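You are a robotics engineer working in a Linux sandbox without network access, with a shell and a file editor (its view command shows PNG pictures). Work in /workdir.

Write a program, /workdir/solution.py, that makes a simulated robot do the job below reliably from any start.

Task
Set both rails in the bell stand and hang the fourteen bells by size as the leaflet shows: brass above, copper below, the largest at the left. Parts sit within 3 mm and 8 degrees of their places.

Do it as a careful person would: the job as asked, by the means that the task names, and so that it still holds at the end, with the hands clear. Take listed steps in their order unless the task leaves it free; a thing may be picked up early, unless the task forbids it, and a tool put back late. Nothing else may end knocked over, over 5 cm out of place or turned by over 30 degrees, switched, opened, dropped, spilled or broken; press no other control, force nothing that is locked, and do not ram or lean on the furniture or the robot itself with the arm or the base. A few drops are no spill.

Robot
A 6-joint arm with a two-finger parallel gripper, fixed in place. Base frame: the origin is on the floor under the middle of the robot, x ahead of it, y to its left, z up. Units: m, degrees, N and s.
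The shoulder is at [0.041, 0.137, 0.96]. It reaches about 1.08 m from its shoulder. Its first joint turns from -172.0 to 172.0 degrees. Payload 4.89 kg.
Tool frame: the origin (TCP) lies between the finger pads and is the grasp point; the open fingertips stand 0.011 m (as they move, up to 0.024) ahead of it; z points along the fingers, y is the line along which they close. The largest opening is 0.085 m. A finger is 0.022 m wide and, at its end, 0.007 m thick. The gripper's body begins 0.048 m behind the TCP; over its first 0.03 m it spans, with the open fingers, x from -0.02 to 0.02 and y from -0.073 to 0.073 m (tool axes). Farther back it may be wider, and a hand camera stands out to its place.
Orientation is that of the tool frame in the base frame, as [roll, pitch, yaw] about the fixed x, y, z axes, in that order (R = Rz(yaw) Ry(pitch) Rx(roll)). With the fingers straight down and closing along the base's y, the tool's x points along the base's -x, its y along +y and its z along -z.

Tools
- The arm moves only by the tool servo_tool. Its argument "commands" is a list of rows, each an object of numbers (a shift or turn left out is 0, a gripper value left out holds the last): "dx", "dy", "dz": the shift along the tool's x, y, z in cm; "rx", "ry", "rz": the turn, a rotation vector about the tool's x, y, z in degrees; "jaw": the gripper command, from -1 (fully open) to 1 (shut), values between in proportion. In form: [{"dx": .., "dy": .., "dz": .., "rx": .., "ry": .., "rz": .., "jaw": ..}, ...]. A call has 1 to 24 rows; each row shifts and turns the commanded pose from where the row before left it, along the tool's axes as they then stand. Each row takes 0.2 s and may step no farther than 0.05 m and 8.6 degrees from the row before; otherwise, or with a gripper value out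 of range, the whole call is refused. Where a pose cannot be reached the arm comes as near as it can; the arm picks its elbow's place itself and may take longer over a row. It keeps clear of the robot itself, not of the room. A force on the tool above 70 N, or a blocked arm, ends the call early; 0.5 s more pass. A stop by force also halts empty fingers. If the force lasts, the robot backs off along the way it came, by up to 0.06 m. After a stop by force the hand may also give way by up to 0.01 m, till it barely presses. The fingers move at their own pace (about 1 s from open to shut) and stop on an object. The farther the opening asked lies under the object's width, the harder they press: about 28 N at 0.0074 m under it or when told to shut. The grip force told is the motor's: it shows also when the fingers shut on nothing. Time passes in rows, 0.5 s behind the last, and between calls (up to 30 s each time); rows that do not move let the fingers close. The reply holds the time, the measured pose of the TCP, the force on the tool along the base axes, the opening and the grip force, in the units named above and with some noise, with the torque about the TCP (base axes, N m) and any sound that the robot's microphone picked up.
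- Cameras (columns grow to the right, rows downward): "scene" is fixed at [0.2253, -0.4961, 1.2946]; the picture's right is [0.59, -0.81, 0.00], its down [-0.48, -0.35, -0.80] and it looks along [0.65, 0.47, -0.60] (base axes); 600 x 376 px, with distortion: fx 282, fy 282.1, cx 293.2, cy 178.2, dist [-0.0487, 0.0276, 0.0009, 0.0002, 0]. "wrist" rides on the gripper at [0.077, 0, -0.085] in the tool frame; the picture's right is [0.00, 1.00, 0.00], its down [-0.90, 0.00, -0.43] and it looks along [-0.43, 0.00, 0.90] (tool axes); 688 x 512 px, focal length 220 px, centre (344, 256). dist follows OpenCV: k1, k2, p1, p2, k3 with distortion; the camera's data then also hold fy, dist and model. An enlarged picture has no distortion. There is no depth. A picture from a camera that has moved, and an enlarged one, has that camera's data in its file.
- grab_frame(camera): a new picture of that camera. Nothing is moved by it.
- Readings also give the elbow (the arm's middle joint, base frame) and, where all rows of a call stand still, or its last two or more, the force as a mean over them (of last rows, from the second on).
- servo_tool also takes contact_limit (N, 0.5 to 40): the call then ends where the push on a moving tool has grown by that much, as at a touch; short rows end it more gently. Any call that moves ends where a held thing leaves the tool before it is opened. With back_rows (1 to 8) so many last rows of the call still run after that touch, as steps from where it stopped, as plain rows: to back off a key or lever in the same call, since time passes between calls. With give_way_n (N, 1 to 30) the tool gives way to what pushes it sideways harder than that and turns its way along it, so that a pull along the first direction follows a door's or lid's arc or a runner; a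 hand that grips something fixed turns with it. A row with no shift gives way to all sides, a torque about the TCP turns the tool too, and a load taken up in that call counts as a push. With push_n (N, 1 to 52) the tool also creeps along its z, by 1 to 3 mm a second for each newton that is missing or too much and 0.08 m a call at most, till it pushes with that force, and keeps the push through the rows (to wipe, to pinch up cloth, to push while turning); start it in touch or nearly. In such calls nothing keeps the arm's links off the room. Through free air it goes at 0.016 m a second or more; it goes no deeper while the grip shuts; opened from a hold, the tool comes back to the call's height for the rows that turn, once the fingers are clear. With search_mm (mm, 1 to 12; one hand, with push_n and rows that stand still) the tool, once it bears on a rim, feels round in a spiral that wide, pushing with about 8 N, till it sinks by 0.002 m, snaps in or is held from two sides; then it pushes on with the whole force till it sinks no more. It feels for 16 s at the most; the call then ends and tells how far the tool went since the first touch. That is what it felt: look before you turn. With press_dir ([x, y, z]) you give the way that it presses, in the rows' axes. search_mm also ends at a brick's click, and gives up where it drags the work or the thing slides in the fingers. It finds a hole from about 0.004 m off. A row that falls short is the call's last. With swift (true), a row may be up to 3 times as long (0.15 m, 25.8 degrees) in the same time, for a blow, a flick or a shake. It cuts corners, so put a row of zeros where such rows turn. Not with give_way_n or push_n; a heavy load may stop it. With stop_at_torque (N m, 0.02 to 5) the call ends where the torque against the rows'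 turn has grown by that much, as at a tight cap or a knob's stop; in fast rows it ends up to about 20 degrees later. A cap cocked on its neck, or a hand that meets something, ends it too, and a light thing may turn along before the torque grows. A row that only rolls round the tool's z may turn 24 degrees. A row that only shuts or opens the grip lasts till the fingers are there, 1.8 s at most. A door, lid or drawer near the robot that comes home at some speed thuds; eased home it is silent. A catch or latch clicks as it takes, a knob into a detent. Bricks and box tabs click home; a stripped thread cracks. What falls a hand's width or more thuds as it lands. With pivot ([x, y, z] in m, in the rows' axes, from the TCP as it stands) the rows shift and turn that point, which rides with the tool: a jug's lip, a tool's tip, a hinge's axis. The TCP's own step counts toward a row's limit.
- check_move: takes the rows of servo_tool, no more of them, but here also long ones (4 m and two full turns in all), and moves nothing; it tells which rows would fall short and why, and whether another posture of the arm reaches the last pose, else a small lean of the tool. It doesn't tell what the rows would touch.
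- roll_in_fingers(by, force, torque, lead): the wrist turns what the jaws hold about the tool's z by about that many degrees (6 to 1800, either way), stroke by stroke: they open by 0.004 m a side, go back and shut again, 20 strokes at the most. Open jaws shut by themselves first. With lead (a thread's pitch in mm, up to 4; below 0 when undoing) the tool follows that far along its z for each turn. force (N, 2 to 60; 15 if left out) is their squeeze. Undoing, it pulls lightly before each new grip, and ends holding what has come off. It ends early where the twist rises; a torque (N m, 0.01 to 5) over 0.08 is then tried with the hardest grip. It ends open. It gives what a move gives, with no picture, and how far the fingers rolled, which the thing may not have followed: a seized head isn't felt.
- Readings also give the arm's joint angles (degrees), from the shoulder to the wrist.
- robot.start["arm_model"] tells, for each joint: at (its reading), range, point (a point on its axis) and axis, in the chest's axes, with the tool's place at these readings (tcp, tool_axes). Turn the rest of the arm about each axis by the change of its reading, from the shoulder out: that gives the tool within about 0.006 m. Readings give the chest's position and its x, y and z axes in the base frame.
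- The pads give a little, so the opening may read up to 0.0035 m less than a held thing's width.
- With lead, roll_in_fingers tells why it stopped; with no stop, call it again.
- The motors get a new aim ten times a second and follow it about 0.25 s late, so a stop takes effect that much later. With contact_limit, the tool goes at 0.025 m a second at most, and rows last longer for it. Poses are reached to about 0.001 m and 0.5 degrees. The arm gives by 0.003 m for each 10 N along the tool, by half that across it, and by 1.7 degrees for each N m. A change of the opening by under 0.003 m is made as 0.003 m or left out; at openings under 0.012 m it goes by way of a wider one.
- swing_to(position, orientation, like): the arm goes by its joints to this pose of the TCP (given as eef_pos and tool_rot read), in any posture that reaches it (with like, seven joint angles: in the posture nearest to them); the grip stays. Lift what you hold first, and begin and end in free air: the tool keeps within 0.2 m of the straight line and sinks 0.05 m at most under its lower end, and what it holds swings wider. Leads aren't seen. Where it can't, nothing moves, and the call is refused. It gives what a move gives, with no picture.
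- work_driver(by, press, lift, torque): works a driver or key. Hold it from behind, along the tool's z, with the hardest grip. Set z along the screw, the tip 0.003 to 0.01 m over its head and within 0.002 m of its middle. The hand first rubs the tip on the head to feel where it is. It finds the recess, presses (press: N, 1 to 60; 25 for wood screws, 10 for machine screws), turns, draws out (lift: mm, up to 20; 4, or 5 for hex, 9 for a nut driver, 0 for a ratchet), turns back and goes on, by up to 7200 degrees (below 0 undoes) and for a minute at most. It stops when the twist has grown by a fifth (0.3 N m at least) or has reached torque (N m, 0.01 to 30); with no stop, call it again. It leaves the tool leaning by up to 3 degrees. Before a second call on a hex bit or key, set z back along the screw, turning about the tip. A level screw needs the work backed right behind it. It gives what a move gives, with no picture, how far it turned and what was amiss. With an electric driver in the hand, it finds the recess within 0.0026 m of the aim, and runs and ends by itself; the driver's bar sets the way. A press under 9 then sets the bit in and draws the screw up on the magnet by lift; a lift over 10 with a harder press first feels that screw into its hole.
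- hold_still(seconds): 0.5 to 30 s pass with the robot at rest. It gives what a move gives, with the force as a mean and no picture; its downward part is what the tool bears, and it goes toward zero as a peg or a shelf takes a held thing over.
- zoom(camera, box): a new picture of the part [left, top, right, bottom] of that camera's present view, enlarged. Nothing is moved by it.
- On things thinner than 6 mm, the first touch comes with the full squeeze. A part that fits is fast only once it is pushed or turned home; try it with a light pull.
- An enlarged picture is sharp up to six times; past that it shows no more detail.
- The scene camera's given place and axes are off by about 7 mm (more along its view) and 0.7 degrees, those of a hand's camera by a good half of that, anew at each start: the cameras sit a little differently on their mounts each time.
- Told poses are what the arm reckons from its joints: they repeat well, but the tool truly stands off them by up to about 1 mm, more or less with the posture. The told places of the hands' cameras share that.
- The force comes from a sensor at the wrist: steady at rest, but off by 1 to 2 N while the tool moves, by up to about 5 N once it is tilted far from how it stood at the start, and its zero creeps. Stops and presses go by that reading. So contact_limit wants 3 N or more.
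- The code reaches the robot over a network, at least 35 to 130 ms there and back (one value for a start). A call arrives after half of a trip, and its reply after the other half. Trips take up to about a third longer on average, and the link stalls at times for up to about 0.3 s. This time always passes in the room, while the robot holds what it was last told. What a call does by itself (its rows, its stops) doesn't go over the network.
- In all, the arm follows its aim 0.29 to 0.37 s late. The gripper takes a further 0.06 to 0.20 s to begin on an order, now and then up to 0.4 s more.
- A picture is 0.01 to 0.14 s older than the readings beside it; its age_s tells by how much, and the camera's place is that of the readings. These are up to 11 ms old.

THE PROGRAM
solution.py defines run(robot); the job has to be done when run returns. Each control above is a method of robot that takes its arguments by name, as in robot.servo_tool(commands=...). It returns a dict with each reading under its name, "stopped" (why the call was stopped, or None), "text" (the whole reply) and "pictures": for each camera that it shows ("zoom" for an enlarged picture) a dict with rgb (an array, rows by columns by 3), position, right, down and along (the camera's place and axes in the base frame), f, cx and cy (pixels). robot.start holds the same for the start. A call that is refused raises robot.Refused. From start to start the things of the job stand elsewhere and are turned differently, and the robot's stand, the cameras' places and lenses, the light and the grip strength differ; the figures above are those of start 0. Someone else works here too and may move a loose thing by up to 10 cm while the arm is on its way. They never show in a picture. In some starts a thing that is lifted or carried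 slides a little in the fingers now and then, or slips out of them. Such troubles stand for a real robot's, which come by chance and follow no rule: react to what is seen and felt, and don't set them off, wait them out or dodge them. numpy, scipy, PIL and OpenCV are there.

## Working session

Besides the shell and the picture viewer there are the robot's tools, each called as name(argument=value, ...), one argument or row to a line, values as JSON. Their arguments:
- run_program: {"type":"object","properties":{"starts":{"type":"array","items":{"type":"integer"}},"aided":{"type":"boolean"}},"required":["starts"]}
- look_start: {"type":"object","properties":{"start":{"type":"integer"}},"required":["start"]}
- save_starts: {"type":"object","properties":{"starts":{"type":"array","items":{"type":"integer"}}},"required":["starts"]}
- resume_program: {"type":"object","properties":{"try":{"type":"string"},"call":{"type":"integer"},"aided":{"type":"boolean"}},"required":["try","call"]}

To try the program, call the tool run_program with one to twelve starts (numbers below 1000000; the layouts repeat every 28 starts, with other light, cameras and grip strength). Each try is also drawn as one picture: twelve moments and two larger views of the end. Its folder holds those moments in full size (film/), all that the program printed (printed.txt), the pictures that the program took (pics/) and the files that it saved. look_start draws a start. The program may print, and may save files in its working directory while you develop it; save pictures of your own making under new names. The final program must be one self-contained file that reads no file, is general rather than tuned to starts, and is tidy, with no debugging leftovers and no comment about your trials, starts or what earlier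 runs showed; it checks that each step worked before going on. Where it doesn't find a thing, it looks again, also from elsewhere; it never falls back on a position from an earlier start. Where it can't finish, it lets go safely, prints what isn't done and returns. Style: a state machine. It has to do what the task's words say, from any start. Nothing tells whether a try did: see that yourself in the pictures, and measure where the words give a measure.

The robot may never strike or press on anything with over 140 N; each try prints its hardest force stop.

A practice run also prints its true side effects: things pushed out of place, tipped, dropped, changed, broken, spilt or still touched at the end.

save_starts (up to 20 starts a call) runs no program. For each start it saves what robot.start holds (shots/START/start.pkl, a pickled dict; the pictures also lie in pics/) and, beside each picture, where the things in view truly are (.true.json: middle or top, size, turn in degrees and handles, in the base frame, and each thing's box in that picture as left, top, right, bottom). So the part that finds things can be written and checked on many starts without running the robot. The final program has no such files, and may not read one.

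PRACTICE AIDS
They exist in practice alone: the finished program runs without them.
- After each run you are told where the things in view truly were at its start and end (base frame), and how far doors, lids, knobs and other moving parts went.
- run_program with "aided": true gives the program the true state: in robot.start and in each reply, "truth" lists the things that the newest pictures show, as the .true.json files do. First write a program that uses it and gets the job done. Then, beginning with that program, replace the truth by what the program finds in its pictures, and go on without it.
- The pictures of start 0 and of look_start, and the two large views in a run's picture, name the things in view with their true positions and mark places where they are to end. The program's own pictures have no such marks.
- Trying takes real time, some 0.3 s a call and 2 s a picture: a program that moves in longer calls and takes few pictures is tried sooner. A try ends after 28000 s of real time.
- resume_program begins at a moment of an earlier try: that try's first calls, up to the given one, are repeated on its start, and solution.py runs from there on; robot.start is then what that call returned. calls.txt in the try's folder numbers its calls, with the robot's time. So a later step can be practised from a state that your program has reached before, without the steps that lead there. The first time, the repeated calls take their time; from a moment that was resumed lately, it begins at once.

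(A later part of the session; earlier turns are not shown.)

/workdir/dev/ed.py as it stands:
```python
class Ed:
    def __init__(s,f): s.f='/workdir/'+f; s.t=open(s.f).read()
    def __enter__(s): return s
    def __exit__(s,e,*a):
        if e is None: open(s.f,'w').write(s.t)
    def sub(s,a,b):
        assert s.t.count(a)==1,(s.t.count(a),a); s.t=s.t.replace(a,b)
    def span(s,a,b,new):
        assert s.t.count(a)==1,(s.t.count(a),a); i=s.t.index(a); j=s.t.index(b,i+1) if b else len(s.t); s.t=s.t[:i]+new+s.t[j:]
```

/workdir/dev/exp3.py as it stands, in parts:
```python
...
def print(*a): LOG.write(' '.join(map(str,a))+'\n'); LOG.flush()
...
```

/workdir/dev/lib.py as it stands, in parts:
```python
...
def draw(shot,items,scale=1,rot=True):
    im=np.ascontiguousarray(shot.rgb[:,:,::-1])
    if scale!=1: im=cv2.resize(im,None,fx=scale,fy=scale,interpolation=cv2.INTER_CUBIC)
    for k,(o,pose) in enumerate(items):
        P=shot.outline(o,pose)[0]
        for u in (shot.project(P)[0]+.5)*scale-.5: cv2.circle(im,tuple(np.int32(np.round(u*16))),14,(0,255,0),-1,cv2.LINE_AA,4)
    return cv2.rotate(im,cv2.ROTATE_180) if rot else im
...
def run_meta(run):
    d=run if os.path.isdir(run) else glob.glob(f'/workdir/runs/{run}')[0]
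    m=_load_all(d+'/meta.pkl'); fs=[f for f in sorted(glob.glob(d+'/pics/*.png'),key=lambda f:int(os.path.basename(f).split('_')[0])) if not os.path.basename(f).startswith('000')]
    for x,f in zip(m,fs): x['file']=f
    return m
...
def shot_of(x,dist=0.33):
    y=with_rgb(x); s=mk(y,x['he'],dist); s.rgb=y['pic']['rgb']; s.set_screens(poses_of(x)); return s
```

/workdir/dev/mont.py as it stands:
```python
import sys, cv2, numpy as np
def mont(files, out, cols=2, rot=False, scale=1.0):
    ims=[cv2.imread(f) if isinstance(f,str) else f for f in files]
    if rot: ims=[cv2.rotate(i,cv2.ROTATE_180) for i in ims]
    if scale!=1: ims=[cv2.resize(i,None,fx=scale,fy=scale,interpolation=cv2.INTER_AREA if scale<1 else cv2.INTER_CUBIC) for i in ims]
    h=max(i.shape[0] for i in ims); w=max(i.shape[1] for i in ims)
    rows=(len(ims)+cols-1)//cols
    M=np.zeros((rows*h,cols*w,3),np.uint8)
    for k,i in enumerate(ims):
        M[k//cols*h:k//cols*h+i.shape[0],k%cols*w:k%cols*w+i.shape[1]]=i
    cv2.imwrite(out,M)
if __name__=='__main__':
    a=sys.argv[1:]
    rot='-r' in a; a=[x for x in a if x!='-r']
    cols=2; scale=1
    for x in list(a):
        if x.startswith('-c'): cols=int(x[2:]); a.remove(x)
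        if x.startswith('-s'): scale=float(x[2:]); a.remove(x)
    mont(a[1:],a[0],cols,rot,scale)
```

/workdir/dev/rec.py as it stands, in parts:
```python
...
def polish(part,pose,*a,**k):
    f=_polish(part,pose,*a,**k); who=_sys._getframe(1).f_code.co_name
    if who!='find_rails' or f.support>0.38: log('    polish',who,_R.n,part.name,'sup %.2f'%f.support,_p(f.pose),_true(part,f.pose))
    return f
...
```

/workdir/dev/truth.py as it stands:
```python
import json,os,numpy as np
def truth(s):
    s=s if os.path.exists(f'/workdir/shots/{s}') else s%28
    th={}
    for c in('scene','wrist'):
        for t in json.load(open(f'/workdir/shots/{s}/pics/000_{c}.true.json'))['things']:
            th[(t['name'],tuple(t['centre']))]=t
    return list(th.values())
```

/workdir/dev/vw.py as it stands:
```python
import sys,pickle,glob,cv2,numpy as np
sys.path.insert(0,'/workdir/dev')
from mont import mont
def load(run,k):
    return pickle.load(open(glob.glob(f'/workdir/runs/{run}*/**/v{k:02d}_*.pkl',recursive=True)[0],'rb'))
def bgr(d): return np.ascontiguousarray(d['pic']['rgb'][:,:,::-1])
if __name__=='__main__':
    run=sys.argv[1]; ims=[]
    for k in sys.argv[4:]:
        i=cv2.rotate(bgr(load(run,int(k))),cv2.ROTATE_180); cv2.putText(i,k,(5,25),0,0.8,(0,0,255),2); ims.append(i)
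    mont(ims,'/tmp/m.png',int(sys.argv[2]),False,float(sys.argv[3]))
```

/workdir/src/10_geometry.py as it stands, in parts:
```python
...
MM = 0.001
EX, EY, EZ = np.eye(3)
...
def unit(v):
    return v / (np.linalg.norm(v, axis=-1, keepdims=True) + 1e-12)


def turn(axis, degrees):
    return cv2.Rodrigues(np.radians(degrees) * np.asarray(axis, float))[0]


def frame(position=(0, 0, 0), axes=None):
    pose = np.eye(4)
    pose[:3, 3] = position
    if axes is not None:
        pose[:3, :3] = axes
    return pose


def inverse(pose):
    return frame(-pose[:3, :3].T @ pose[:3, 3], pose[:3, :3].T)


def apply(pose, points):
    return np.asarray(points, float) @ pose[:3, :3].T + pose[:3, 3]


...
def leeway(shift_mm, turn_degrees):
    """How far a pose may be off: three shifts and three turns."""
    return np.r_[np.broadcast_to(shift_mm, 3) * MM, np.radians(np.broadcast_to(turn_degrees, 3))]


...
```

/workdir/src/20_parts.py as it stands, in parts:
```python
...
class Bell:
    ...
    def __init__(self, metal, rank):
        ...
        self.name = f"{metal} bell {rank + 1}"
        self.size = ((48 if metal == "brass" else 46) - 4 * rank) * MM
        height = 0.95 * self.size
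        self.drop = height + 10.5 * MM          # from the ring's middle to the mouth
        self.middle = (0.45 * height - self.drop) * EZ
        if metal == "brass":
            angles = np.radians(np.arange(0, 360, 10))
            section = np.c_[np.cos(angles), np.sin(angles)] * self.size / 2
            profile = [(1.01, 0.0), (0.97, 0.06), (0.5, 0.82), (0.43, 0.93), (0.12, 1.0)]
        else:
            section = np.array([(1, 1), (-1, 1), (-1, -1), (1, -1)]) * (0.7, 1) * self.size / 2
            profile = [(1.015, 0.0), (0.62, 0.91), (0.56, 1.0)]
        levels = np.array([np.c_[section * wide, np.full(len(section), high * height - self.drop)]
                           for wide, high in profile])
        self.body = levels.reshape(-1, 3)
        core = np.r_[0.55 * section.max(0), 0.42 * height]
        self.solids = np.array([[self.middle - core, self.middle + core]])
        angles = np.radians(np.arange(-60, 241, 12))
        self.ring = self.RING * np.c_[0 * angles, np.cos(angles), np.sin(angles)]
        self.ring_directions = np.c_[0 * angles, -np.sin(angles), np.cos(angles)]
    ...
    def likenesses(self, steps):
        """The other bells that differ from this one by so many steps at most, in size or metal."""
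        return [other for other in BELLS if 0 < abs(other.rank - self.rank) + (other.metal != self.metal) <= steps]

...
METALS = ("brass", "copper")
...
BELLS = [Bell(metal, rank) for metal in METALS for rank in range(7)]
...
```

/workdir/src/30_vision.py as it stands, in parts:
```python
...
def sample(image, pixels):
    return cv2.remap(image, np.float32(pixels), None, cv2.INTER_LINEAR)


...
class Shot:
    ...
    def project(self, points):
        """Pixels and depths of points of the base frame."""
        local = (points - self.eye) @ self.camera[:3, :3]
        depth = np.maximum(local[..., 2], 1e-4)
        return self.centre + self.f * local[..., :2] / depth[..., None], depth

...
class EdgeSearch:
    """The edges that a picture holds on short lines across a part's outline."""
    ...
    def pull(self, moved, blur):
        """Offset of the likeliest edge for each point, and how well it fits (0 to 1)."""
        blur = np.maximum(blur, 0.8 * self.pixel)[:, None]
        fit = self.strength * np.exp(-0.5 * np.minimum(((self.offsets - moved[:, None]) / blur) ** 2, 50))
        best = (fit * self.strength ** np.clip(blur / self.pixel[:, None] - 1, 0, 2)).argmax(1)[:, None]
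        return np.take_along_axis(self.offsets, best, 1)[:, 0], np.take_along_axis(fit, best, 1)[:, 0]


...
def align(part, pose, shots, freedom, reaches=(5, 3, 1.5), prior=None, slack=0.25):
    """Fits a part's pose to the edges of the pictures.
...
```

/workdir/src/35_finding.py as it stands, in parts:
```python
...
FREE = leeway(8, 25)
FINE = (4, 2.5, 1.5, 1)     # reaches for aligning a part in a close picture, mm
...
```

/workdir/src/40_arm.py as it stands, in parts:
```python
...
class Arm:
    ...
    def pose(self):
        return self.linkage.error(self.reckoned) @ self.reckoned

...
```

```bash
cd /workdir; grep -n "brass bell [12]\b" runs/015_start26/log.txt | head -70 | cut -c1-170; sed -n 1,12p runs/015_start26/log.txt
```

```text
24:    found brass bell 1 (0.6801 0.3641 0.8029 | -0 -1 -3) 
25:    found brass bell 2 (0.6082 0.2774 0.7986 | -0 0 73) 
62:PICK brass bell 1 call 85 t 147.3 real 237 cpu 24
63:    confirm 89 brass bell 1 sup 0.63 [1.4 -0.5 -0.3 | -0.1 0.3 1.0] 
64:    polish identify 95 brass bell 1 sup 0.63 (0.6797 0.3639 0.8023 | -0 -1 -6) 
65:    polish identify 95 brass bell 2 sup 0.70 (0.6794 0.3641 0.8031 | -0 -2 -5) 
70:SEARCH brass bell 1 call 95 t 165.9 real 256 cpu 27
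71:    refresh 101 brass bell 2 sup 0.47 [0.5 -0.2 -0.5 | -0.6 1.1 0.7] 
76:    searched brass bell 1 (0.6082 0.2774 0.7977 | -0 -1 72)
77:PICK brass bell 1 call 101 t 175.5 real 264 cpu 27
78:    confirm 103 brass bell 1 sup 0.64 [-0.3 0.1 0.0 | 0.2 0.1 1.6] 
80:CARRY brass bell 1 call 106 t 188.7 real 275 cpu 27
82:HANG brass bell 1 call 109 t 195.3 real 282 cpu 28
83:    in_hand 110 brass bell 1 sup 0.54 [-0.0 0.2 0.4 | 0.3 0.2 0.3] 
84:    in_hand 112 brass bell 1 sup 0.54 [-0.0 0.0 -0.1 | -0.3 -0.3 -0.4] 
85:    in_hand 112 brass bell 1 sup 0.57 [-1.6 -0.0 1.1 | -0.2 -1.2 0.9] 
86:    in_hand 112 brass bell 1 sup 0.57 [-1.6 1.5 1.2 | -3.9 -1.1 8.1] 
87:    in_hand 112 brass bell 1 sup 0.46 [-0.4 0.2 1.0 | -0.1 1.4 0.3] 
88:    in_hand 112 brass bell 1 sup 0.58 [-2.7 2.8 2.3 | -3.8 -1.1 -7.5] 
89:    in_hand 112 brass bell 1 sup 0.49 [-2.6 -0.7 1.2 | 2.7 -3.2 -7.8] 
90:RELEASE brass bell 1 call 113 t 202.0 real 289 cpu 28
91:CHECK brass bell 1 call 115 t 205.6 real 291 cpu 28
92:    polish measure_bell 119 brass bell 1 sup 0.46 (0.8161 0.1075 0.9232 | -0 1 -1) 
93:    polish measure_bell 119 brass bell 1 sup 0.46 (0.8161 0.1075 0.9232 | -0 1 -1) 
94:    polish measure_bell 119 brass bell 1 sup 0.46 (0.8160 0.1076 0.9230 | -0 0 -1) 
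95:    checked brass bell 1 False
96:SEARCH brass bell 1 call 119 t 210.3 real 296 cpu 28
97:    polish measure_bell 123 brass bell 1 sup 0.45 (0.8152 0.1077 0.9244 | 1 -1 0) 
98:    polish measure_bell 123 brass bell 1 sup 0.45 (0.8152 0.1077 0.9244 | 1 -1 0) 
99:    polish measure_bell 123 brass bell 1 sup 0.45 (0.8158 0.1075 0.9229 | -1 1 -1) 
100:    checked brass bell 1 False
102:    polish note_fallen_bell 129 brass bell 1 sup 0.29 (0.9731 -0.0556 0.7730 | 99 -39 29) 
103:    polish note_fallen_bell 129 brass bell 1 sup 0.34 (1.0010 -0.0912 0.7619 | 104 -44 44) 
104:    polish note_fallen_bell 129 brass bell 1 sup 0.33 (1.0009 -0.0915 0.7619 | 103 -42 44) 
105:    polish note_fallen_bell 129 brass bell 1 sup 0.35 (0.9777 -0.0339 0.8034 | 36 33 -155) 
106:    polish note_fallen_bell 129 brass bell 1 sup 0.31 (0.9677 -0.0431 0.7844 | 57 46 -149) 
108:    polish note_fallen_bell 135 brass bell 1 sup 0.50 (0.8415 0.3356 0.7482 | 146 45 -145) 
109:    polish identify 141 brass bell 1 sup 0.19 (0.8418 0.3407 0.7496 | 127 38 -159) 
113:    polish note_fallen_bell 141 brass bell 1 sup 0.37 (0.8192 0.2505 0.7678 | 103 -36 -25) 
114:    polish note_fallen_bell 141 brass bell 1 sup 0.45 (0.8506 0.3353 0.7434 | 145 41 -158) 
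115:    polish note_fallen_bell 141 brass bell 1 sup 0.42 (0.8493 0.3328 0.7452 | 143 45 -154) 
116:    polish identify 147 brass bell 1 sup 0.21 (0.8483 0.3413 0.7444 | 115 15 -179) 
120:    polish note_fallen_bell 153 brass bell 1 sup 0.28 (0.9206 -0.0149 0.7975 | -5 48 172) 
121:    polish note_fallen_bell 153 brass bell 1 sup 0.36 (0.9884 -0.0671 0.7734 | 82 -39 5) 
122:    polish note_fallen_bell 153 brass bell 1 sup 0.31 (0.9921 -0.0575 0.7610 | 111 45 -147) 
123:    polish note_fallen_bell 153 brass bell 1 sup 0.30 (0.7392 0.1395 0.7823 | 129 40 -114) 
124:    polish note_fallen_bell 153 brass bell 1 sup 0.37 (0.7397 -0.2480 0.8014 | 5 29 89) 
125:    polish note_fallen_bell 159 brass bell 1 sup 0.31 (0.7755 0.1271 0.7932 | 29 -3 -87) 
126:    polish note_fallen_bell 159 brass bell 1 sup 0.33 (0.7801 0.1110 0.8077 | 30 7 -92) 
127:    polish note_fallen_bell 159 brass bell 1 sup 0.30 (0.5530 0.1352 0.7587 | -180 48 -90) 
128:    polish note_fallen_bell 159 brass bell 1 sup 0.33 (0.7507 -0.2305 0.8254 | 22 -27 -101) 
129:    polish note_fallen_bell 159 brass bell 1 sup 0.34 (0.7749 -0.2352 0.8062 | 1 21 -178) 
130:    refresh 165 brass bell 2 sup 0.51 [0.8 -0.2 -0.0 | -1.0 1.4 1.1] 
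135:    polish note_fallen_bell 165 brass bell 1 sup 0.33 (0.7868 0.2449 0.7824 | 73 -0 -179) 
136:    polish note_fallen_bell 165 brass bell 1 sup 0.26 (0.8306 0.3770 0.7633 | 99 8 -166) 
137:    polish note_fallen_bell 165 brass bell 1 sup 0.22 (0.8323 0.3880 0.7505 | 114 43 -150) 
138:    polish note_fallen_bell 165 brass bell 1 sup 0.34 (0.9219 0.2835 0.8162 | -1 45 -2) 
139:    refresh 171 brass bell 2 sup 0.55 [1.0 0.0 0.1 | 0.1 0.0 1.3] 
141:    polish note_fallen_bell 171 brass bell 1 sup 0.29 (0.6766 0.2445 0.7902 | 72 -2 -7) 
142:    polish note_fallen_bell 171 brass bell 1 sup 0.34 (0.9222 0.3645 0.8170 | 18 43 169) 
143:    polish note_fallen_bell 171 brass bell 1 sup 0.32 (0.9571 0.4537 0.7945 | 2 49 -1) 
144:    polish note_fallen_bell 171 brass bell 1 sup 0.21 (0.8662 0.3425 0.7884 | 9 69 128) 
145:    polish note_fallen_bell 171 brass bell 1 sup 0.22 (0.7063 0.3084 0.7713 | 129 5 156) 
149:    polish note_fallen_bell 177 brass bell 1 sup 0.23 (0.7666 -0.1140 0.8155 | -6 39 -176) 
150:    polish note_fallen_bell 177 brass bell 1 sup 0.25 (0.7681 -0.2152 0.7805 | 56 51 164) 
151:    polish note_fallen_bell 177 brass bell 1 sup 0.48 (0.8262 -0.3218 0.7453 | 114 35 127) 
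152:    polish note_fallen_bell 177 brass bell 1 sup 0.32 (0.7576 -0.3332 0.8038 | 24 21 -139) 
160:    polish note_fallen_bell 183 brass bell 1 sup 0.30 (0.8561 -0.2723 0.7409 | 122 -2 89) 
161:    polish note_fallen_bell 183 brass bell 1 sup 0.39 (0.8180 -0.3786 0.7527 | 75 -32 22) 
162:    polish note_fallen_bell 183 brass bell 1 sup 0.22 (0.8203 -0.3133 0.7480 | 93 10 71) 
SURVEY None call 0 t 0.0 real 0 cpu 0
    on_table the stand 0.50 (0.7906 -0.0585 0.7380 | 0 0 -1)
    on_table the stand 0.31 (0.7882 -0.0584 0.7390 | -0 0 -2)
    find_stand 16 the stand sup 0.65 [0.0 0.1 -0.0 | 0.0 -0.0 0.0] 
    calib [-2.0 0.0 -10.2 | -0.1 0.2 0.3] [ 0.02  0.03 -0.02 -0.12]
    on_table the leaflet 0.82 (0.9265 0.3197 0.7398 | -0 0 -3)
    on_table a bell tray 0.69 (0.6825 -0.4144 0.7397 | 0 0 -0)
    on_table a bell tray 0.69 (0.6857 0.3012 0.7397 | -0 0 -2)
    on_table the rail tray 0.46 (0.5857 -0.0685 0.7399 | 0 -0 -0)
    polish find_rails 38 a rail sup 0.73 (0.5732 -0.0682 0.7690 | 0 0 -0) 
    polish find_rails 38 a rail sup 0.70 (0.6330 -0.0687 0.7689 | 0 -0 -0) 
    polish find_rails 38 a rail sup 0.70 (0.6330 -0.0687 0.7689 | 0 -0 -0) 
```

```bash
cd /workdir; sed -n 13,80p runs/015_start26/log.txt | cut -c1-150; python - <<'E'
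exec(open('/workdir/dev/lib.py').read())
m=run_meta('015_start26')
print([(x['call'],x['tag']) for x in m if 85<=x['call']<=104])
ims=[]
X=[x for x in m if 88<=x['call']<=95]
shots=[shot_of(x,0.2) for x in X]
P=frame([0.6797,0.3639,0.8023],turn(EZ,-6))
for b in BELLS[:2]:
    f=polish(b,P,shots[1:],FREE); print(b.name,f.support,f.pose[:3,3],f.pose[2,3]-b.drop)
    for s in shots[1:]: ims.append(draw(s,[(b,f.pose)])[60:460,140:540])
mont(ims,'/tmp/v.png',3,False,1)
E
```

```text
    found the stand (0.7846 -0.0598 0.7400 | -0 0 -2) 
    found the leaflet (0.9265 0.3197 0.7398 | -0 0 -3) 
    found a bell tray (0.6825 -0.4144 0.7397 | 0 0 -0) 
    found copper bell 1 (0.7603 -0.4792 0.7995 | 0 -0 125) 
    found copper bell 2 (0.5949 -0.3780 0.7959 | -0 -0 79) 
    found copper bell 4 (0.7298 -0.4120 0.7889 | 0 1 0) 
    found copper bell 3 (0.6528 -0.3729 0.7924 | 0 0 25) 
    found copper bell 5 (0.7586 -0.3499 0.7855 | -0 0 50) 
    found copper bell 6 (0.5898 -0.4570 0.7805 | -0 -0 -0) 
    found copper bell 7 (0.6842 -0.4841 0.7769 | 0 -1 158) 
    found a bell tray (0.6857 0.3012 0.7397 | -0 0 -2) 
    found brass bell 1 (0.6801 0.3641 0.8029 | -0 -1 -3) 
    found brass bell 2 (0.6082 0.2774 0.7986 | -0 0 73) 
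    found brass bell 4 (0.6759 0.2439 0.7916 | -0 -1 -2) 
    found brass bell 3 (0.8667 0.3429 0.7883 | -0 1 143) 
    found brass bell 5 (0.7062 0.3050 0.7873 | -0 -1 -1) 
    found brass bell 6 (0.7864 0.2449 0.7832 | -0 0 -3) 
    found brass bell 7 (0.5948 0.3521 0.7796 | -0 -0 -2) 
    found the rail tray (0.5857 -0.0685 0.7399 | 0 -0 -0) 
    found a rail (0.5732 -0.0682 0.7690 | 0 0 -0) 
    found a rail (0.6330 -0.0687 0.7689 | 0 -0 -0) 
PICK a rail call 38 t 66.1 real 151 cpu 23
    confirm 41 a rail sup 0.72 [-0.3 -0.0 0.1 | 0.2 0.0 0.0] 
    grasp cost 0.0 final True w 16.1/15.8 (0.0000 0.0280 -0.0070 | 0 0 90) CARRY
CARRY a rail call 44 t 82.0 real 164 cpu 23
    track_stand 46 the stand sup 0.76 [0.2 -0.3 0.4 | 0.0 -0.0 0.1] 
SEAT a rail call 46 t 84.4 real 167 cpu 23
    in_hand 47 a rail sup 0.70 [0.2 -0.3 -0.8 | -0.5 -0.2 0.0] 
RELEASE a rail call 49 t 90.5 real 175 cpu 23
CHECK a rail call 51 t 94.0 real 178 cpu 23
    polish measure_rail 57 a rail sup 0.71 (0.7703 -0.0593 0.8362 | 0 -2 -2) 
    measure_rail 57 the stand sup 0.66 [-0.1 0.4 -0.5 | 0.1 -0.0 -0.1] 
    checked a rail (True, '[0.2 0.0 0.4 | 0.0 -1.6 -0.0]')
PICK a rail call 57 t 103.0 real 187 cpu 23
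    confirm 60 a rail sup 0.71 [-0.3 -0.1 0.1 | 0.1 0.0 0.0] 
    grasp cost 0.0 final True w 16.1/15.8 (0.0000 0.0280 -0.0070 | 0 0 90) CARRY
CARRY a rail call 63 t 114.4 real 197 cpu 23
    track_stand 65 the stand sup 0.73 [0.5 -0.0 -0.0 | 0.0 -0.0 0.1] 
SEAT a rail call 65 t 118.2 real 203 cpu 23
    in_hand 66 a rail sup 0.70 [0.4 -0.2 -0.4 | -0.7 -0.2 -0.0] 
   [call 68 t 123.3 stopped in row 13: the force on the tool changed  [0.8373, -0.0321, 0.9663] [0.7, 0.9, -0.1] 0.0161 ]
   [call 70 t 125.6 stopped in row 2: the force on the tool changed   [0.8373, -0.0319, 0.966] [0.3, 0.7, 0.5] 0.0161 ]
   [call 72 t 128.0 stopped in row 3: the force on the tool changed   [0.8371, -0.032, 0.9655] [0.0, 1.3, -0.4] 0.0161 ]
   [call 74 t 130.3 stopped in row 3: the force on the tool changed   [0.8371, -0.0319, 0.965] [-0.4, 0.8, -2.0] 0.0161 ]
RELEASE a rail call 77 t 134.8 real 225 cpu 23
CHECK a rail call 79 t 138.3 real 228 cpu 23
    polish measure_rail 85 a rail sup 0.72 (0.8361 -0.0613 0.9364 | 0 -2 -2) 
    measure_rail 85 the stand sup 0.64 [-0.1 0.4 -0.2 | 0.1 -0.0 -0.2] 
    checked a rail (True, '[0.5 0.2 0.4 | -0.0 -2.3 -0.0]')
PICK brass bell 1 call 85 t 147.3 real 237 cpu 24
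    confirm 89 brass bell 1 sup 0.63 [1.4 -0.5 -0.3 | -0.1 0.3 1.0] 
    polish identify 95 brass bell 1 sup 0.63 (0.6797 0.3639 0.8023 | -0 -1 -6) 
    polish identify 95 brass bell 2 sup 0.70 (0.6794 0.3641 0.8031 | -0 -2 -5) 
    polish identify 95 brass bell 3 sup 0.54 (0.6801 0.3635 0.8014 | -1 2 -2) 
    polish identify 95 copper bell 1 sup 0.35 (0.6795 0.3633 0.8036 | 3 4 22) 
    polish identify 95 copper bell 2 sup 0.40 (0.6810 0.3605 0.8013 | 4 7 14) 
    grasp cost 0.0 final True w 16.1/15.8 (0.0000 0.0280 -0.0070 | 0 0 90) CHOOSE
SEARCH brass bell 1 call 95 t 165.9 real 256 cpu 27
    refresh 101 brass bell 2 sup 0.47 [0.5 -0.2 -0.5 | -0.6 1.1 0.7] 
    refresh 101 brass bell 4 sup 0.56 [-0.1 -0.2 0.1 | 0.2 -0.1 -0.1] 
    refresh 101 brass bell 5 sup 0.53 [0.2 -0.2 -0.6 | 0.7 -0.8 -0.4] 
    refresh 101 brass bell 6 sup 0.59 [-0.0 -0.0 -0.6 | 0.6 1.4 0.3] 
    refresh 101 brass bell 7 sup 0.59 [-0.2 -0.2 -0.1 | 0.4 1.0 -0.5] 
    searched brass bell 1 (0.6082 0.2774 0.7977 | -0 -1 72)
PICK brass bell 1 call 101 t 175.5 real 264 cpu 27
    confirm 103 brass bell 1 sup 0.64 [-0.3 0.1 0.0 | 0.2 0.1 1.6] 
    grasp cost 0.0 final True w 20.8/21.2 (-0.0037 0.0000 -0.0088 | 0 -22 180) CARRY
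CARRY brass bell 1 call 106 t 188.7 real 275 cpu 27
[(85, 'CHECK'), (89, 'PICK'), (91, 'PICK'), (93, 'PICK'), (95, 'PICK'), (97, 'SEARCH'), (99, 'SEARCH'), (101, 'SEARCH'), (103, 'PICK')]
brass bell 1 0.5340607021311582 [0.6799 0.3639 0.8029] 0.7467641921119978
brass bell 2 0.708165016099396 [0.6799 0.3638 0.8025] 0.7501595428397936
```

View /tmp/v.png

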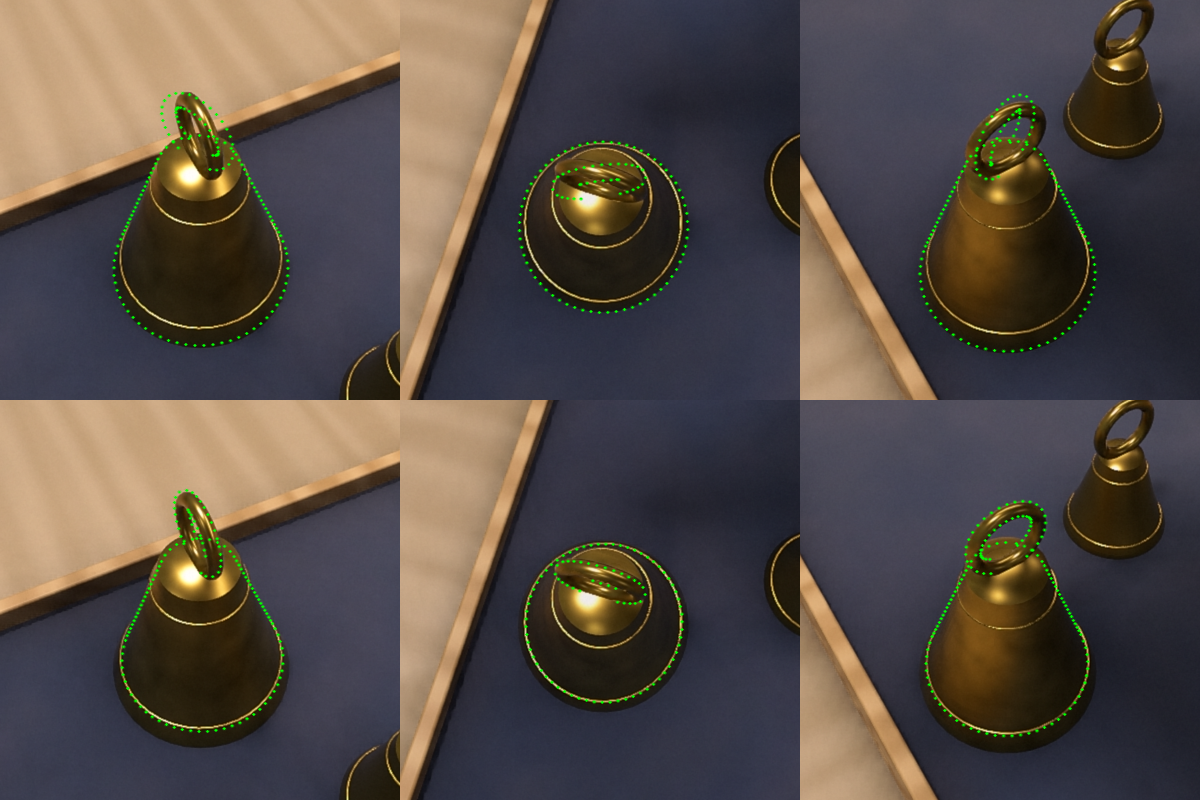

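```bash
cd /workdir; python - <<'E'
exec(open('/workdir/dev/lib.py').read())
ims=[]
for r,bs in (('015_start11',(0,7)),('015_start12',(3,10)),('015_start20',(6,13)),('015_start22',(1,8))):
    m=run_meta(r)
    for b in bs:
        for tag in ('PICK','CHECK'):
            x=[x for x in m if x['tag']==tag and x['part']==7+b][0]
            s=shot_of(x,0.2); ims.append(cv2.resize(draw(s,[])[:,88:600],(330,330),interpolation=cv2.INTER_AREA))
mont(ims,'/tmp/v.png',4,False,1)
E
```

```text
(no output)
```

View /tmp/v.png

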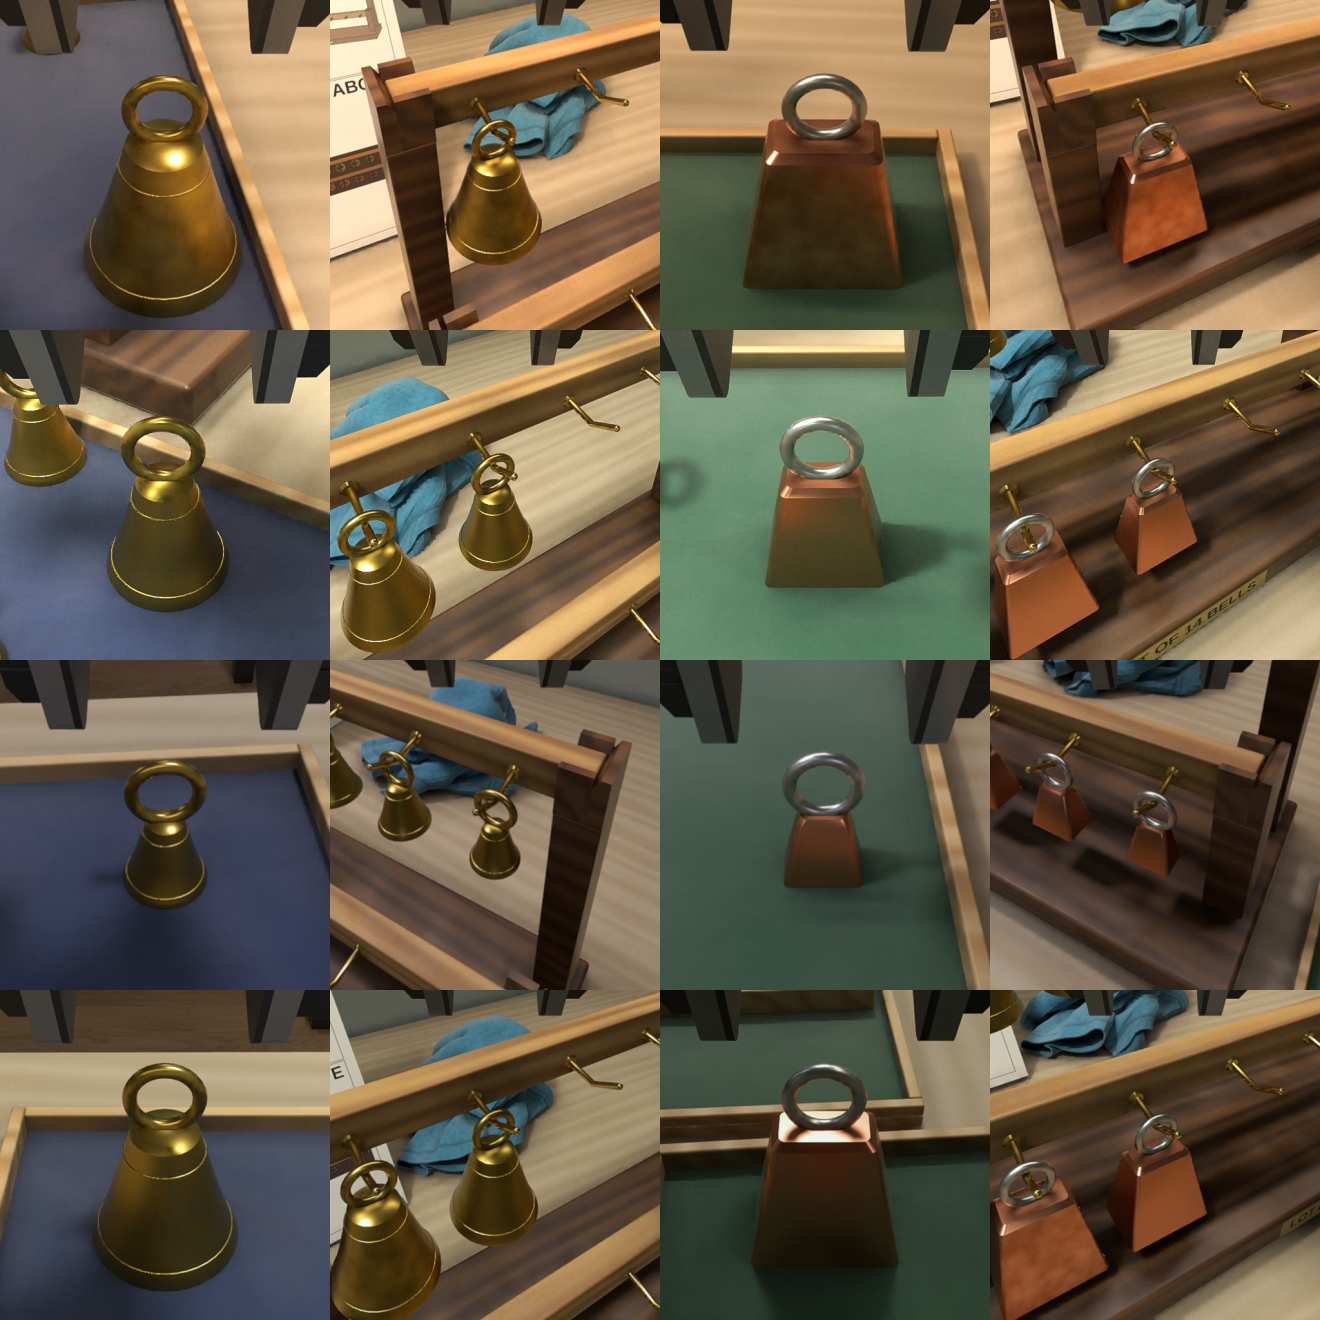

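```bash
cd /workdir; cat > dev/t32.py <<'E'
# collects close shots of bells with known identity -> /tmp/close.pkl
exec(open('/workdir/dev/lib.py').read())
out=[]
for r in (11,12,15,16,17,19,20,22,27,34,37):
    m=run_meta(f'015_start{r}')
    for k,b in enumerate(BELLS):
        idx=[i for i,x in enumerate(m) if x['tag']=='PICK' and x['part']==7+k and m[i+1]['tag']=='CARRY' and 7+k in m[i-1]['poses']]
        if idx:
            i=idx[0]; out.append(('confirm',r,k,[m[i]],m[i-1]['poses'][7+k]))
        idx=[i for i,x in enumerate(m) if x['tag']=='CHECK' and x['part']==7+k]
        if len(idx)>=2: out.append(('check',r,k,[m[idx[-2]],m[idx[-1]]],m[idx[-1]]['poses'][7+k]))
        idx=[i for i,x in enumerate(m) if x['tag']=='HANG' and x['part']==7+k]
        if idx: out.append(('hand',r,k,[m[idx[-1]]],m[idx[-1]]['in_hand']))
pickle.dump(out,open('/tmp/close.pkl','wb')); print(len(out))
E
python dev/t32.py; cat > /tmp/a.py <<'E'
exec(open('/workdir/dev/lib.py').read())
C=pickle.load(open('/tmp/close.pkl','rb'))
hs=np.arange(0,1,0.005); acc={}
for kind,r,k,X,P in C:
    if k>6 or kind=='hand' or r not in (11,12,15,22): continue
    b=BELLS[k]; shots=[shot_of(x,0.2) for x in X]
    f=align(b,P,shots,leeway((1.5,1.5,0.5),(1,1,6)) if kind=='confirm' else leeway(6,(3,3,20)),FINE)
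    for s in shots:
        e=apply(inverse(f.pose),s.eye); a=np.arctan2(e[1],e[0])+np.radians(np.arange(-50,51,5))
        w=np.interp(hs,[0,.06,.82,.93,1],[1.01,.97,.5,.43,.12])*b.size/2
        pts=np.stack([w[:,None]*np.cos(a),w[:,None]*np.sin(a),(hs*0.95*b.size-b.drop)[:,None]+0*a],-1)
        v=sample(s.log,s.project(apply(f.pose,pts))[0]).mean((1,2)); v=v-ndimage.median_filter(v,21)
        acc.setdefault((kind,k),[]).append((hs[6+v[6:50].argmax()],hs[110+v[110:152].argmax()]))
for k in sorted(acc): print(k,np.median(acc[k],0),np.std(acc[k],0))
E
python /tmp/a.py
```

```text
439
('check', 0) [0.14 0.61] [0.003  0.0696]
('check', 1) [0.135 0.675] [0.0024 0.0349]
('check', 2) [0.135 0.635] [0.0022 0.0551]
('check', 3) [0.135  0.6325] [0.0033 0.0443]
('check', 4) [0.135  0.6975] [0.0039 0.0726]
('check', 5) [0.1375 0.69  ] [0.0035 0.0394]
('check', 6) [0.135  0.6775] [0.005  0.0547]
('confirm', 0) [0.1475 0.565 ] [0.0074 0.0163]
('confirm', 1) [0.1425 0.7175] [0.0041 0.0284]
('confirm', 2) [0.14 0.7 ] [0.0082 0.0672]
('confirm', 3) [0.145 0.68 ] [0.0079 0.0371]
('confirm', 4) [0.15   0.6375] [0.0022 0.0611]
('confirm', 5) [0.1475 0.6725] [0.0056 0.041 ]
('confirm', 6) [0.15  0.695] [0.0024 0.066 ]
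```

```bash
cd /workdir; sed -i 's/acc.setdefault((kind,k),\[\]).append(.*$/acc.setdefault(kind,[]).append(v)/; s/^for k in sorted(acc): .*/for k in acc:\n    v=np.mean(acc[k],0); print(k,[(round(hs[i],3),round(float(v[i]),2)) for i in np.argsort(-v)[:14]])/' /tmp/a.py; python /tmp/a.py; python - <<'E'
exec(open('/workdir/dev/lib.py').read())
C=pickle.load(open('/tmp/close.pkl','rb')); ims=[]
for kind,r,k,X,P in C:
    if (kind,r,k) in (('confirm',22,1),('confirm',12,6),('confirm',11,7),('confirm',12,13)):
        b=BELLS[k]; s=shot_of(X[0],0.2); f=align(b,P,[s],leeway((1.5,1.5,0.5),(1,1,6)),FINE); print(f.support)
        im=draw(s,[(b,f.pose)],2); c=(np.array([688,512])-s.project(apply(f.pose,0.6*b.middle))[0])*2; h=400 if k in(1,7) else 300
        ims.append(cv2.resize(cv2.getRectSubPix(im,(2*h,2*h),tuple(c)),(640,640)))
mont(ims,'/tmp/v.png',2,False,1)
E
```

```text
confirm [(0.145, 0.64), (0.15, 0.57), (0.14, 0.57), (0.155, 0.41), (0.135, 0.4), (0.83, 0.32), (0.0, 0.32), (0.995, 0.31), (0.835, 0.3), (0.825, 0.26), (0.84, 0.24), (0.16, 0.24), (0.99, 0.23), (0.005, 0.22)]
check [(0.825, 0.65), (0.83, 0.62), (0.135, 0.61), (0.14, 0.61), (0.82, 0.57), (0.13, 0.52), (0.145, 0.52), (0.835, 0.5), (0.0, 0.44), (0.815, 0.4), (0.125, 0.38), (0.15, 0.36), (0.84, 0.35), (0.005, 0.31)]
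0.6038681747017376
0.7918202647894677
0.6395192923832043
0.7208144998474441
```

View /tmp/v.png

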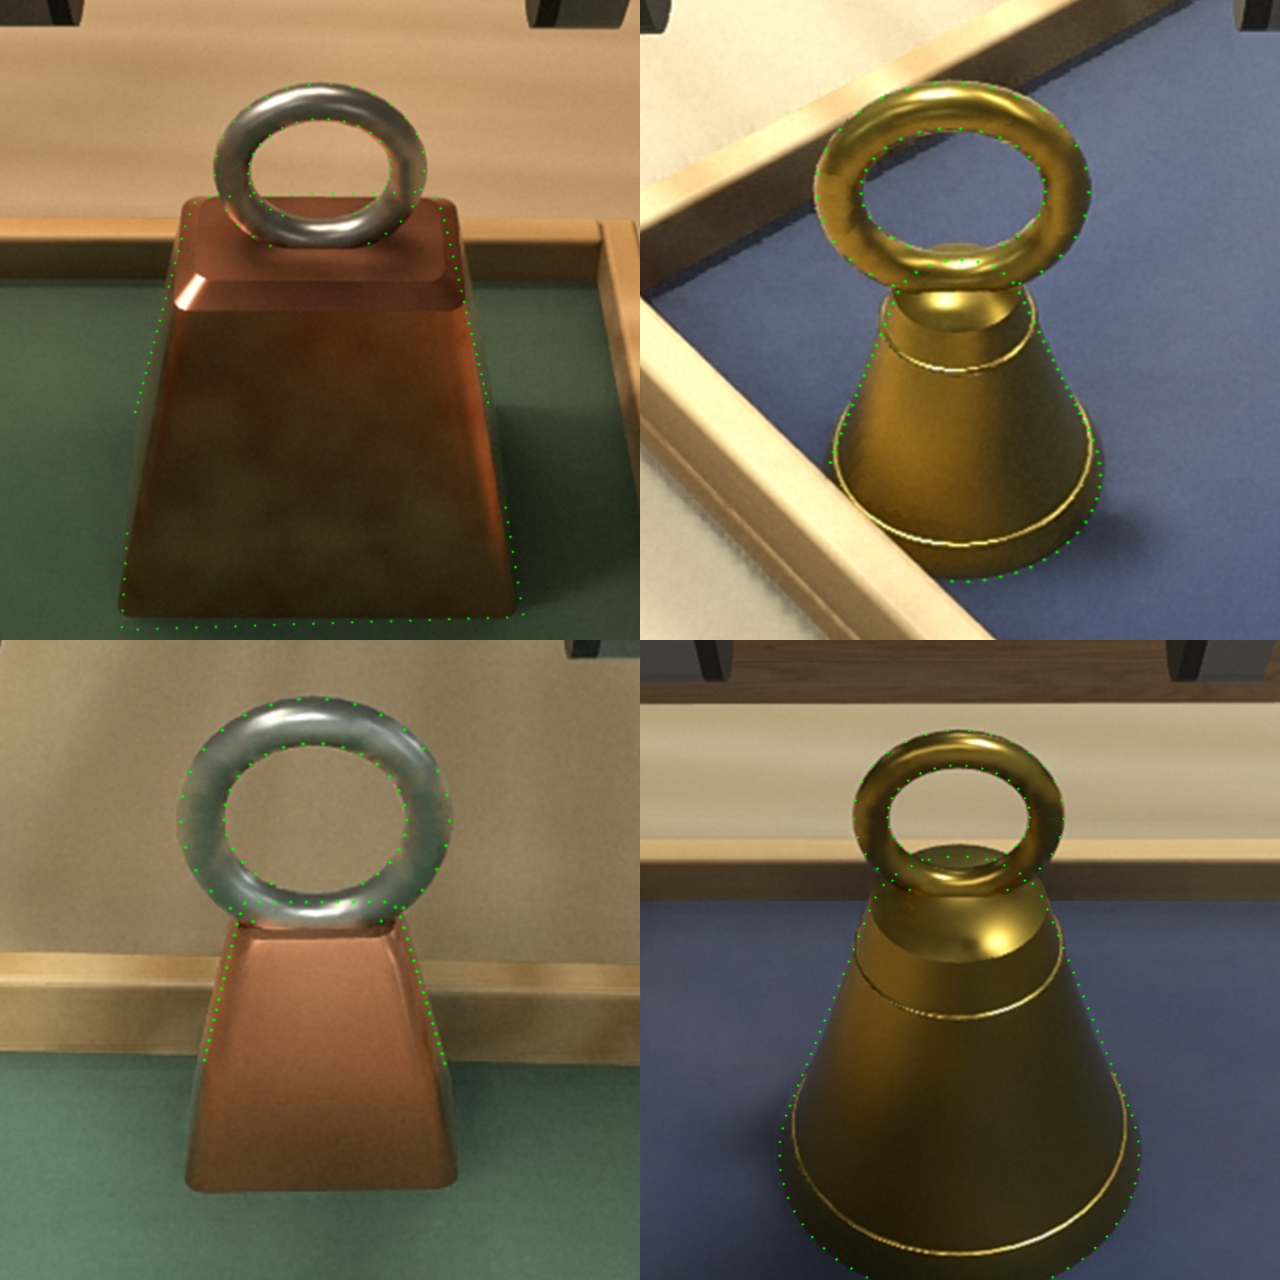

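```bash
cd /workdir; free -g | head -2; cat > dev/t33.py <<'E'
# refines the bells' profiles on recorded close shots
exec(open('/workdir/dev/lib.py').read())
cv2.setNumThreads(1)
metal=sys.argv[1]
C=[c for c in pickle.load(open('/tmp/close.pkl','rb')) if BELLS[c[2]].metal==metal and c[0]!='hand' and c[1]!=37]
import random; random.seed(1); random.shuffle(C); C=C[:50]
D=[]
for kind,r,k,X,P in C:
    shots=[shot_of(x,0.2) for x in X]; fr=leeway((1.5,1.5,0.5),(1,1,6)) if kind=='confirm' else leeway(6,(3,3,20))
    for s in shots: del s.log,s.rgb
    D.append((BELLS[k],shots,fr,P,align(BELLS[k],P,shots,fr,FINE).pose))
def setp(p):
    for b in BELLS:
        if b.metal!=metal: continue
        h=0.95*b.size; drop=h+p['gap']*MM; b.RING=p['ring']*MM; b.WIRE=p['wire']*MM; b.ring=unit(b.ring)*b.RING
        if metal=='brass':
            a=np.radians(np.arange(0,360,10)); sec=np.c_[np.cos(a),np.sin(a)]*b.size/2
            prof=[(p['w0'],0),(p['w1'],0.135),(p['w2'],0.82),(p['w3'],p['h3']),(0.12,p['h4'])]
        else:
            c=p['c']; sec=np.array([(sx*(p['asp']-u),sy*(1-v)) for sx in(1,-1) for sy in(1,-1) for u,v in((c,0),(0,c))])*b.size/2
            prof=[(p['w0'],0),(p['w1'],p['h1']),(p['w2'],p['h2'])]
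        b.body=np.array([np.c_[sec*w,np.full(len(sec),hh*h-drop)] for w,hh in prof]).reshape(-1,3)
def score(p):
    setp(p); t=[]
    for b,shots,fr,P,Q in D:
        f=align(b,Q,shots,fr,(1.5,1),prior=P,slack=0.1)
        for s in shots:
            e=EdgeSearch(b,f.pose,s,1.5*MM); t.append(e.pull(np.zeros(e.count),0.35*MM)[1].mean())
    return np.mean(t)
p=dict(gap=10.5,ring=8.9,wire=1.7,**(dict(w0=1.01,w1=0.924,w2=0.5,w3=0.41,h3=0.97,h4=1.02) if metal=='brass' else dict(w0=1.015,w1=0.62,h1=0.91,w2=0.56,h2=1.0,asp=0.7,c=0.05)))
st={k:dict(gap=0.3,ring=0.08,wire=0.08).get(k,0.02) for k in p}
best=score(p); print(best,flush=True)
for it in range(6):
    for k in p:
        for sg in(1,-1):
            moved=False
            while True:
                q=dict(p); q[k]+=sg*st[k]*(1 if it<3 else 0.5); s=score(q)
                if s>best+1e-4: p,best,moved=q,s,True
                else: break
            if moved: break
    print(round(best,4),{k:round(v,3) for k,v in p.items()},flush=True)
E
(OMP_NUM_THREADS=1 timeout 560 python dev/t33.py brass > /tmp/b.txt 2>&1 &  OMP_NUM_THREADS=1 timeout 560 python dev/t33.py copper > /tmp/c.txt 2>&1; wait); cat /tmp/b.txt /tmp/c.txt
```

```text
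               total        used        free      shared  buff/cache   available
Mem:               3           0           3           0           0           3
0.6741455456308363
0.6816 {'gap': 9.9, 'ring': 8.9, 'wire': 1.62, 'w0': 1.01, 'w1': 0.924, 'w2': 0.5, 'w3': 0.41, 'h3': 0.97, 'h4': 1.02}
0.6825 {'gap': 9.9, 'ring': 8.98, 'wire': 1.62, 'w0': 1.01, 'w1': 0.924, 'w2': 0.5, 'w3': 0.41, 'h3': 0.97, 'h4': 1.02}
0.6825 {'gap': 9.9, 'ring': 8.98, 'wire': 1.62, 'w0': 1.01, 'w1': 0.924, 'w2': 0.5, 'w3': 0.41, 'h3': 0.97, 'h4': 1.02}
0.6833 {'gap': 10.05, 'ring': 8.98, 'wire': 1.62, 'w0': 1.01, 'w1': 0.924, 'w2': 0.5, 'w3': 0.42, 'h3': 0.97, 'h4': 1.02}
0.6833 {'gap': 10.05, 'ring': 8.98, 'wire': 1.62, 'w0': 1.01, 'w1': 0.924, 'w2': 0.5, 'w3': 0.42, 'h3': 0.97, 'h4': 1.02}
0.6833 {'gap': 10.05, 'ring': 8.98, 'wire': 1.62, 'w0': 1.01, 'w1': 0.924, 'w2': 0.5, 'w3': 0.42, 'h3': 0.97, 'h4': 1.02}
0.5761504944565159
0.5964 {'gap': 10.8, 'ring': 8.9, 'wire': 1.7, 'w0': 1.035, 'w1': 0.64, 'h1': 0.91, 'w2': 0.58, 'h2': 1.0, 'asp': 0.7, 'c': 0.07}
0.603 {'gap': 10.8, 'ring': 8.9, 'wire': 1.7, 'w0': 1.035, 'w1': 0.64, 'h1': 0.93, 'w2': 0.6, 'h2': 0.98, 'asp': 0.7, 'c': 0.07}
0.6067 {'gap': 10.8, 'ring': 8.9, 'wire': 1.78, 'w0': 1.035, 'w1': 0.64, 'h1': 0.93, 'w2': 0.62, 'h2': 0.98, 'asp': 0.7, 'c': 0.07}
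0.6128 {'gap': 10.8, 'ring': 8.9, 'wire': 1.78, 'w0': 1.025, 'w1': 0.64, 'h1': 0.94, 'w2': 0.62, 'h2': 0.98, 'asp': 0.71, 'c': 0.07}
0.6164 {'gap': 10.65, 'ring': 8.9, 'wire': 1.78, 'w0': 1.025, 'w1': 0.63, 'h1': 0.94, 'w2': 0.62, 'h2': 0.97, 'asp': 0.71, 'c': 0.07}
0.6164 {'gap': 10.65, 'ring': 8.9, 'wire': 1.78, 'w0': 1.025, 'w1': 0.63, 'h1': 0.94, 'w2': 0.62, 'h2': 0.97, 'asp': 0.71, 'c': 0.07}
```

```bash
cd /workdir; cp -r src /tmp/src_015; cp -r src dev/src_015; cat > dev/t34.py <<'E'
# margins between the true size and its neighbours on recorded close shots
exec(open('/workdir/dev/lib.py').read())
cv2.setNumThreads(1)
from multiprocessing import Pool
C=pickle.load(open('/tmp/close.pkl','rb'))
def one(c):
    kind,r,k,X,P=c; b=BELLS[k]; shots=[shot_of(x,0.2) for x in X]
    if kind=='hand': P=shots[0].tool@P
    fr=dict(confirm=leeway((1.5,1.5,0.5),(1,1,6)),check=leeway(6,(3,3,20)),hand=leeway((1,1,4),5))[kind]
    f=align(b,P,shots,fr,FINE)
    rv=[align(o,(P@frame((o.drop-b.drop)*EZ) if kind=='confirm' else f.pose),shots,fr,FINE).support for o in b.likenesses(1)]
    return kind,b.metal,r,k,f.support,f.support-max(rv)
R=Pool(2).map(one,C,8)
for kind in('confirm','check','hand'):
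    for m in METALS:
        v=np.array([x[4:] for x in R if x[:2]==(kind,m)]); print(kind,m,len(v),'sup',np.percentile(v[:,0],[0,5,50]).round(2),'margin',np.percentile(v[:,1],[0,3,10,50]).round(3))
E
export OMP_NUM_THREADS=1; time python dev/t34.py
PYTHONPATH=dev python - <<'E'
from ed import Ed
with Ed('src/20_parts.py') as e:
    e.sub("profile = [(1.01, 0.0), (0.97, 0.06), (0.5, 0.82), (0.43, 0.93), (0.12, 1.0)]","profile = [(1.01, 0.0), (0.5, 0.82), (0.42, 0.98), (0.12, 1.03)]")
    e.sub("""            section = np.array([(1, 1), (-1, 1), (-1, -1), (1, -1)]) * (0.7, 1) * self.size / 2
            profile = [(1.015, 0.0), (0.62, 0.91), (0.56, 1.0)]""","""            corners = np.array([(0.7, 0.93), (0.63, 1), (-0.63, 1), (-0.7, 0.93)])
            section = np.r_[corners, -corners] * self.size / 2
            profile = [(1.025, 0.0), (0.63, 0.94), (0.6, 0.98)]""")
E
python dev/t34.py
```

```text
confirm brass 62 sup [0.63 0.7  0.76] margin [0.018 0.039 0.053 0.166]
confirm copper 69 sup [0.55 0.6  0.64] margin [0.017 0.04  0.063 0.182]
check brass 77 sup [0.64 0.67 0.71] margin [0.016 0.021 0.023 0.048]
check copper 77 sup [0.63 0.64 0.66] margin [0.148 0.157 0.17  0.245]
hand brass 77 sup [0.71 0.75 0.79] margin [-0.009  0.001  0.012  0.088]
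hand copper 77 sup [0.67 0.71 0.73] margin [0.082 0.101 0.11  0.162]
confirm brass 62 sup [0.66 0.69 0.76] margin [-0.007  0.011  0.051  0.169]
confirm copper 69 sup [0.57 0.61 0.67] margin [0.016 0.048 0.062 0.129]
check brass 77 sup [0.65 0.68 0.73] margin [-0.013  0.011  0.019  0.065]
check copper 77 sup [0.62 0.63 0.66] margin [0.157 0.17  0.182 0.242]
hand brass 77 sup [0.69 0.73 0.79] margin [-0.043 -0.029 -0.016  0.067]
hand copper 77 sup [0.66 0.71 0.75] margin [0.066 0.106 0.123 0.171]
real	0m13.772s
user	0m24.988s
sys	0m1.157s
```

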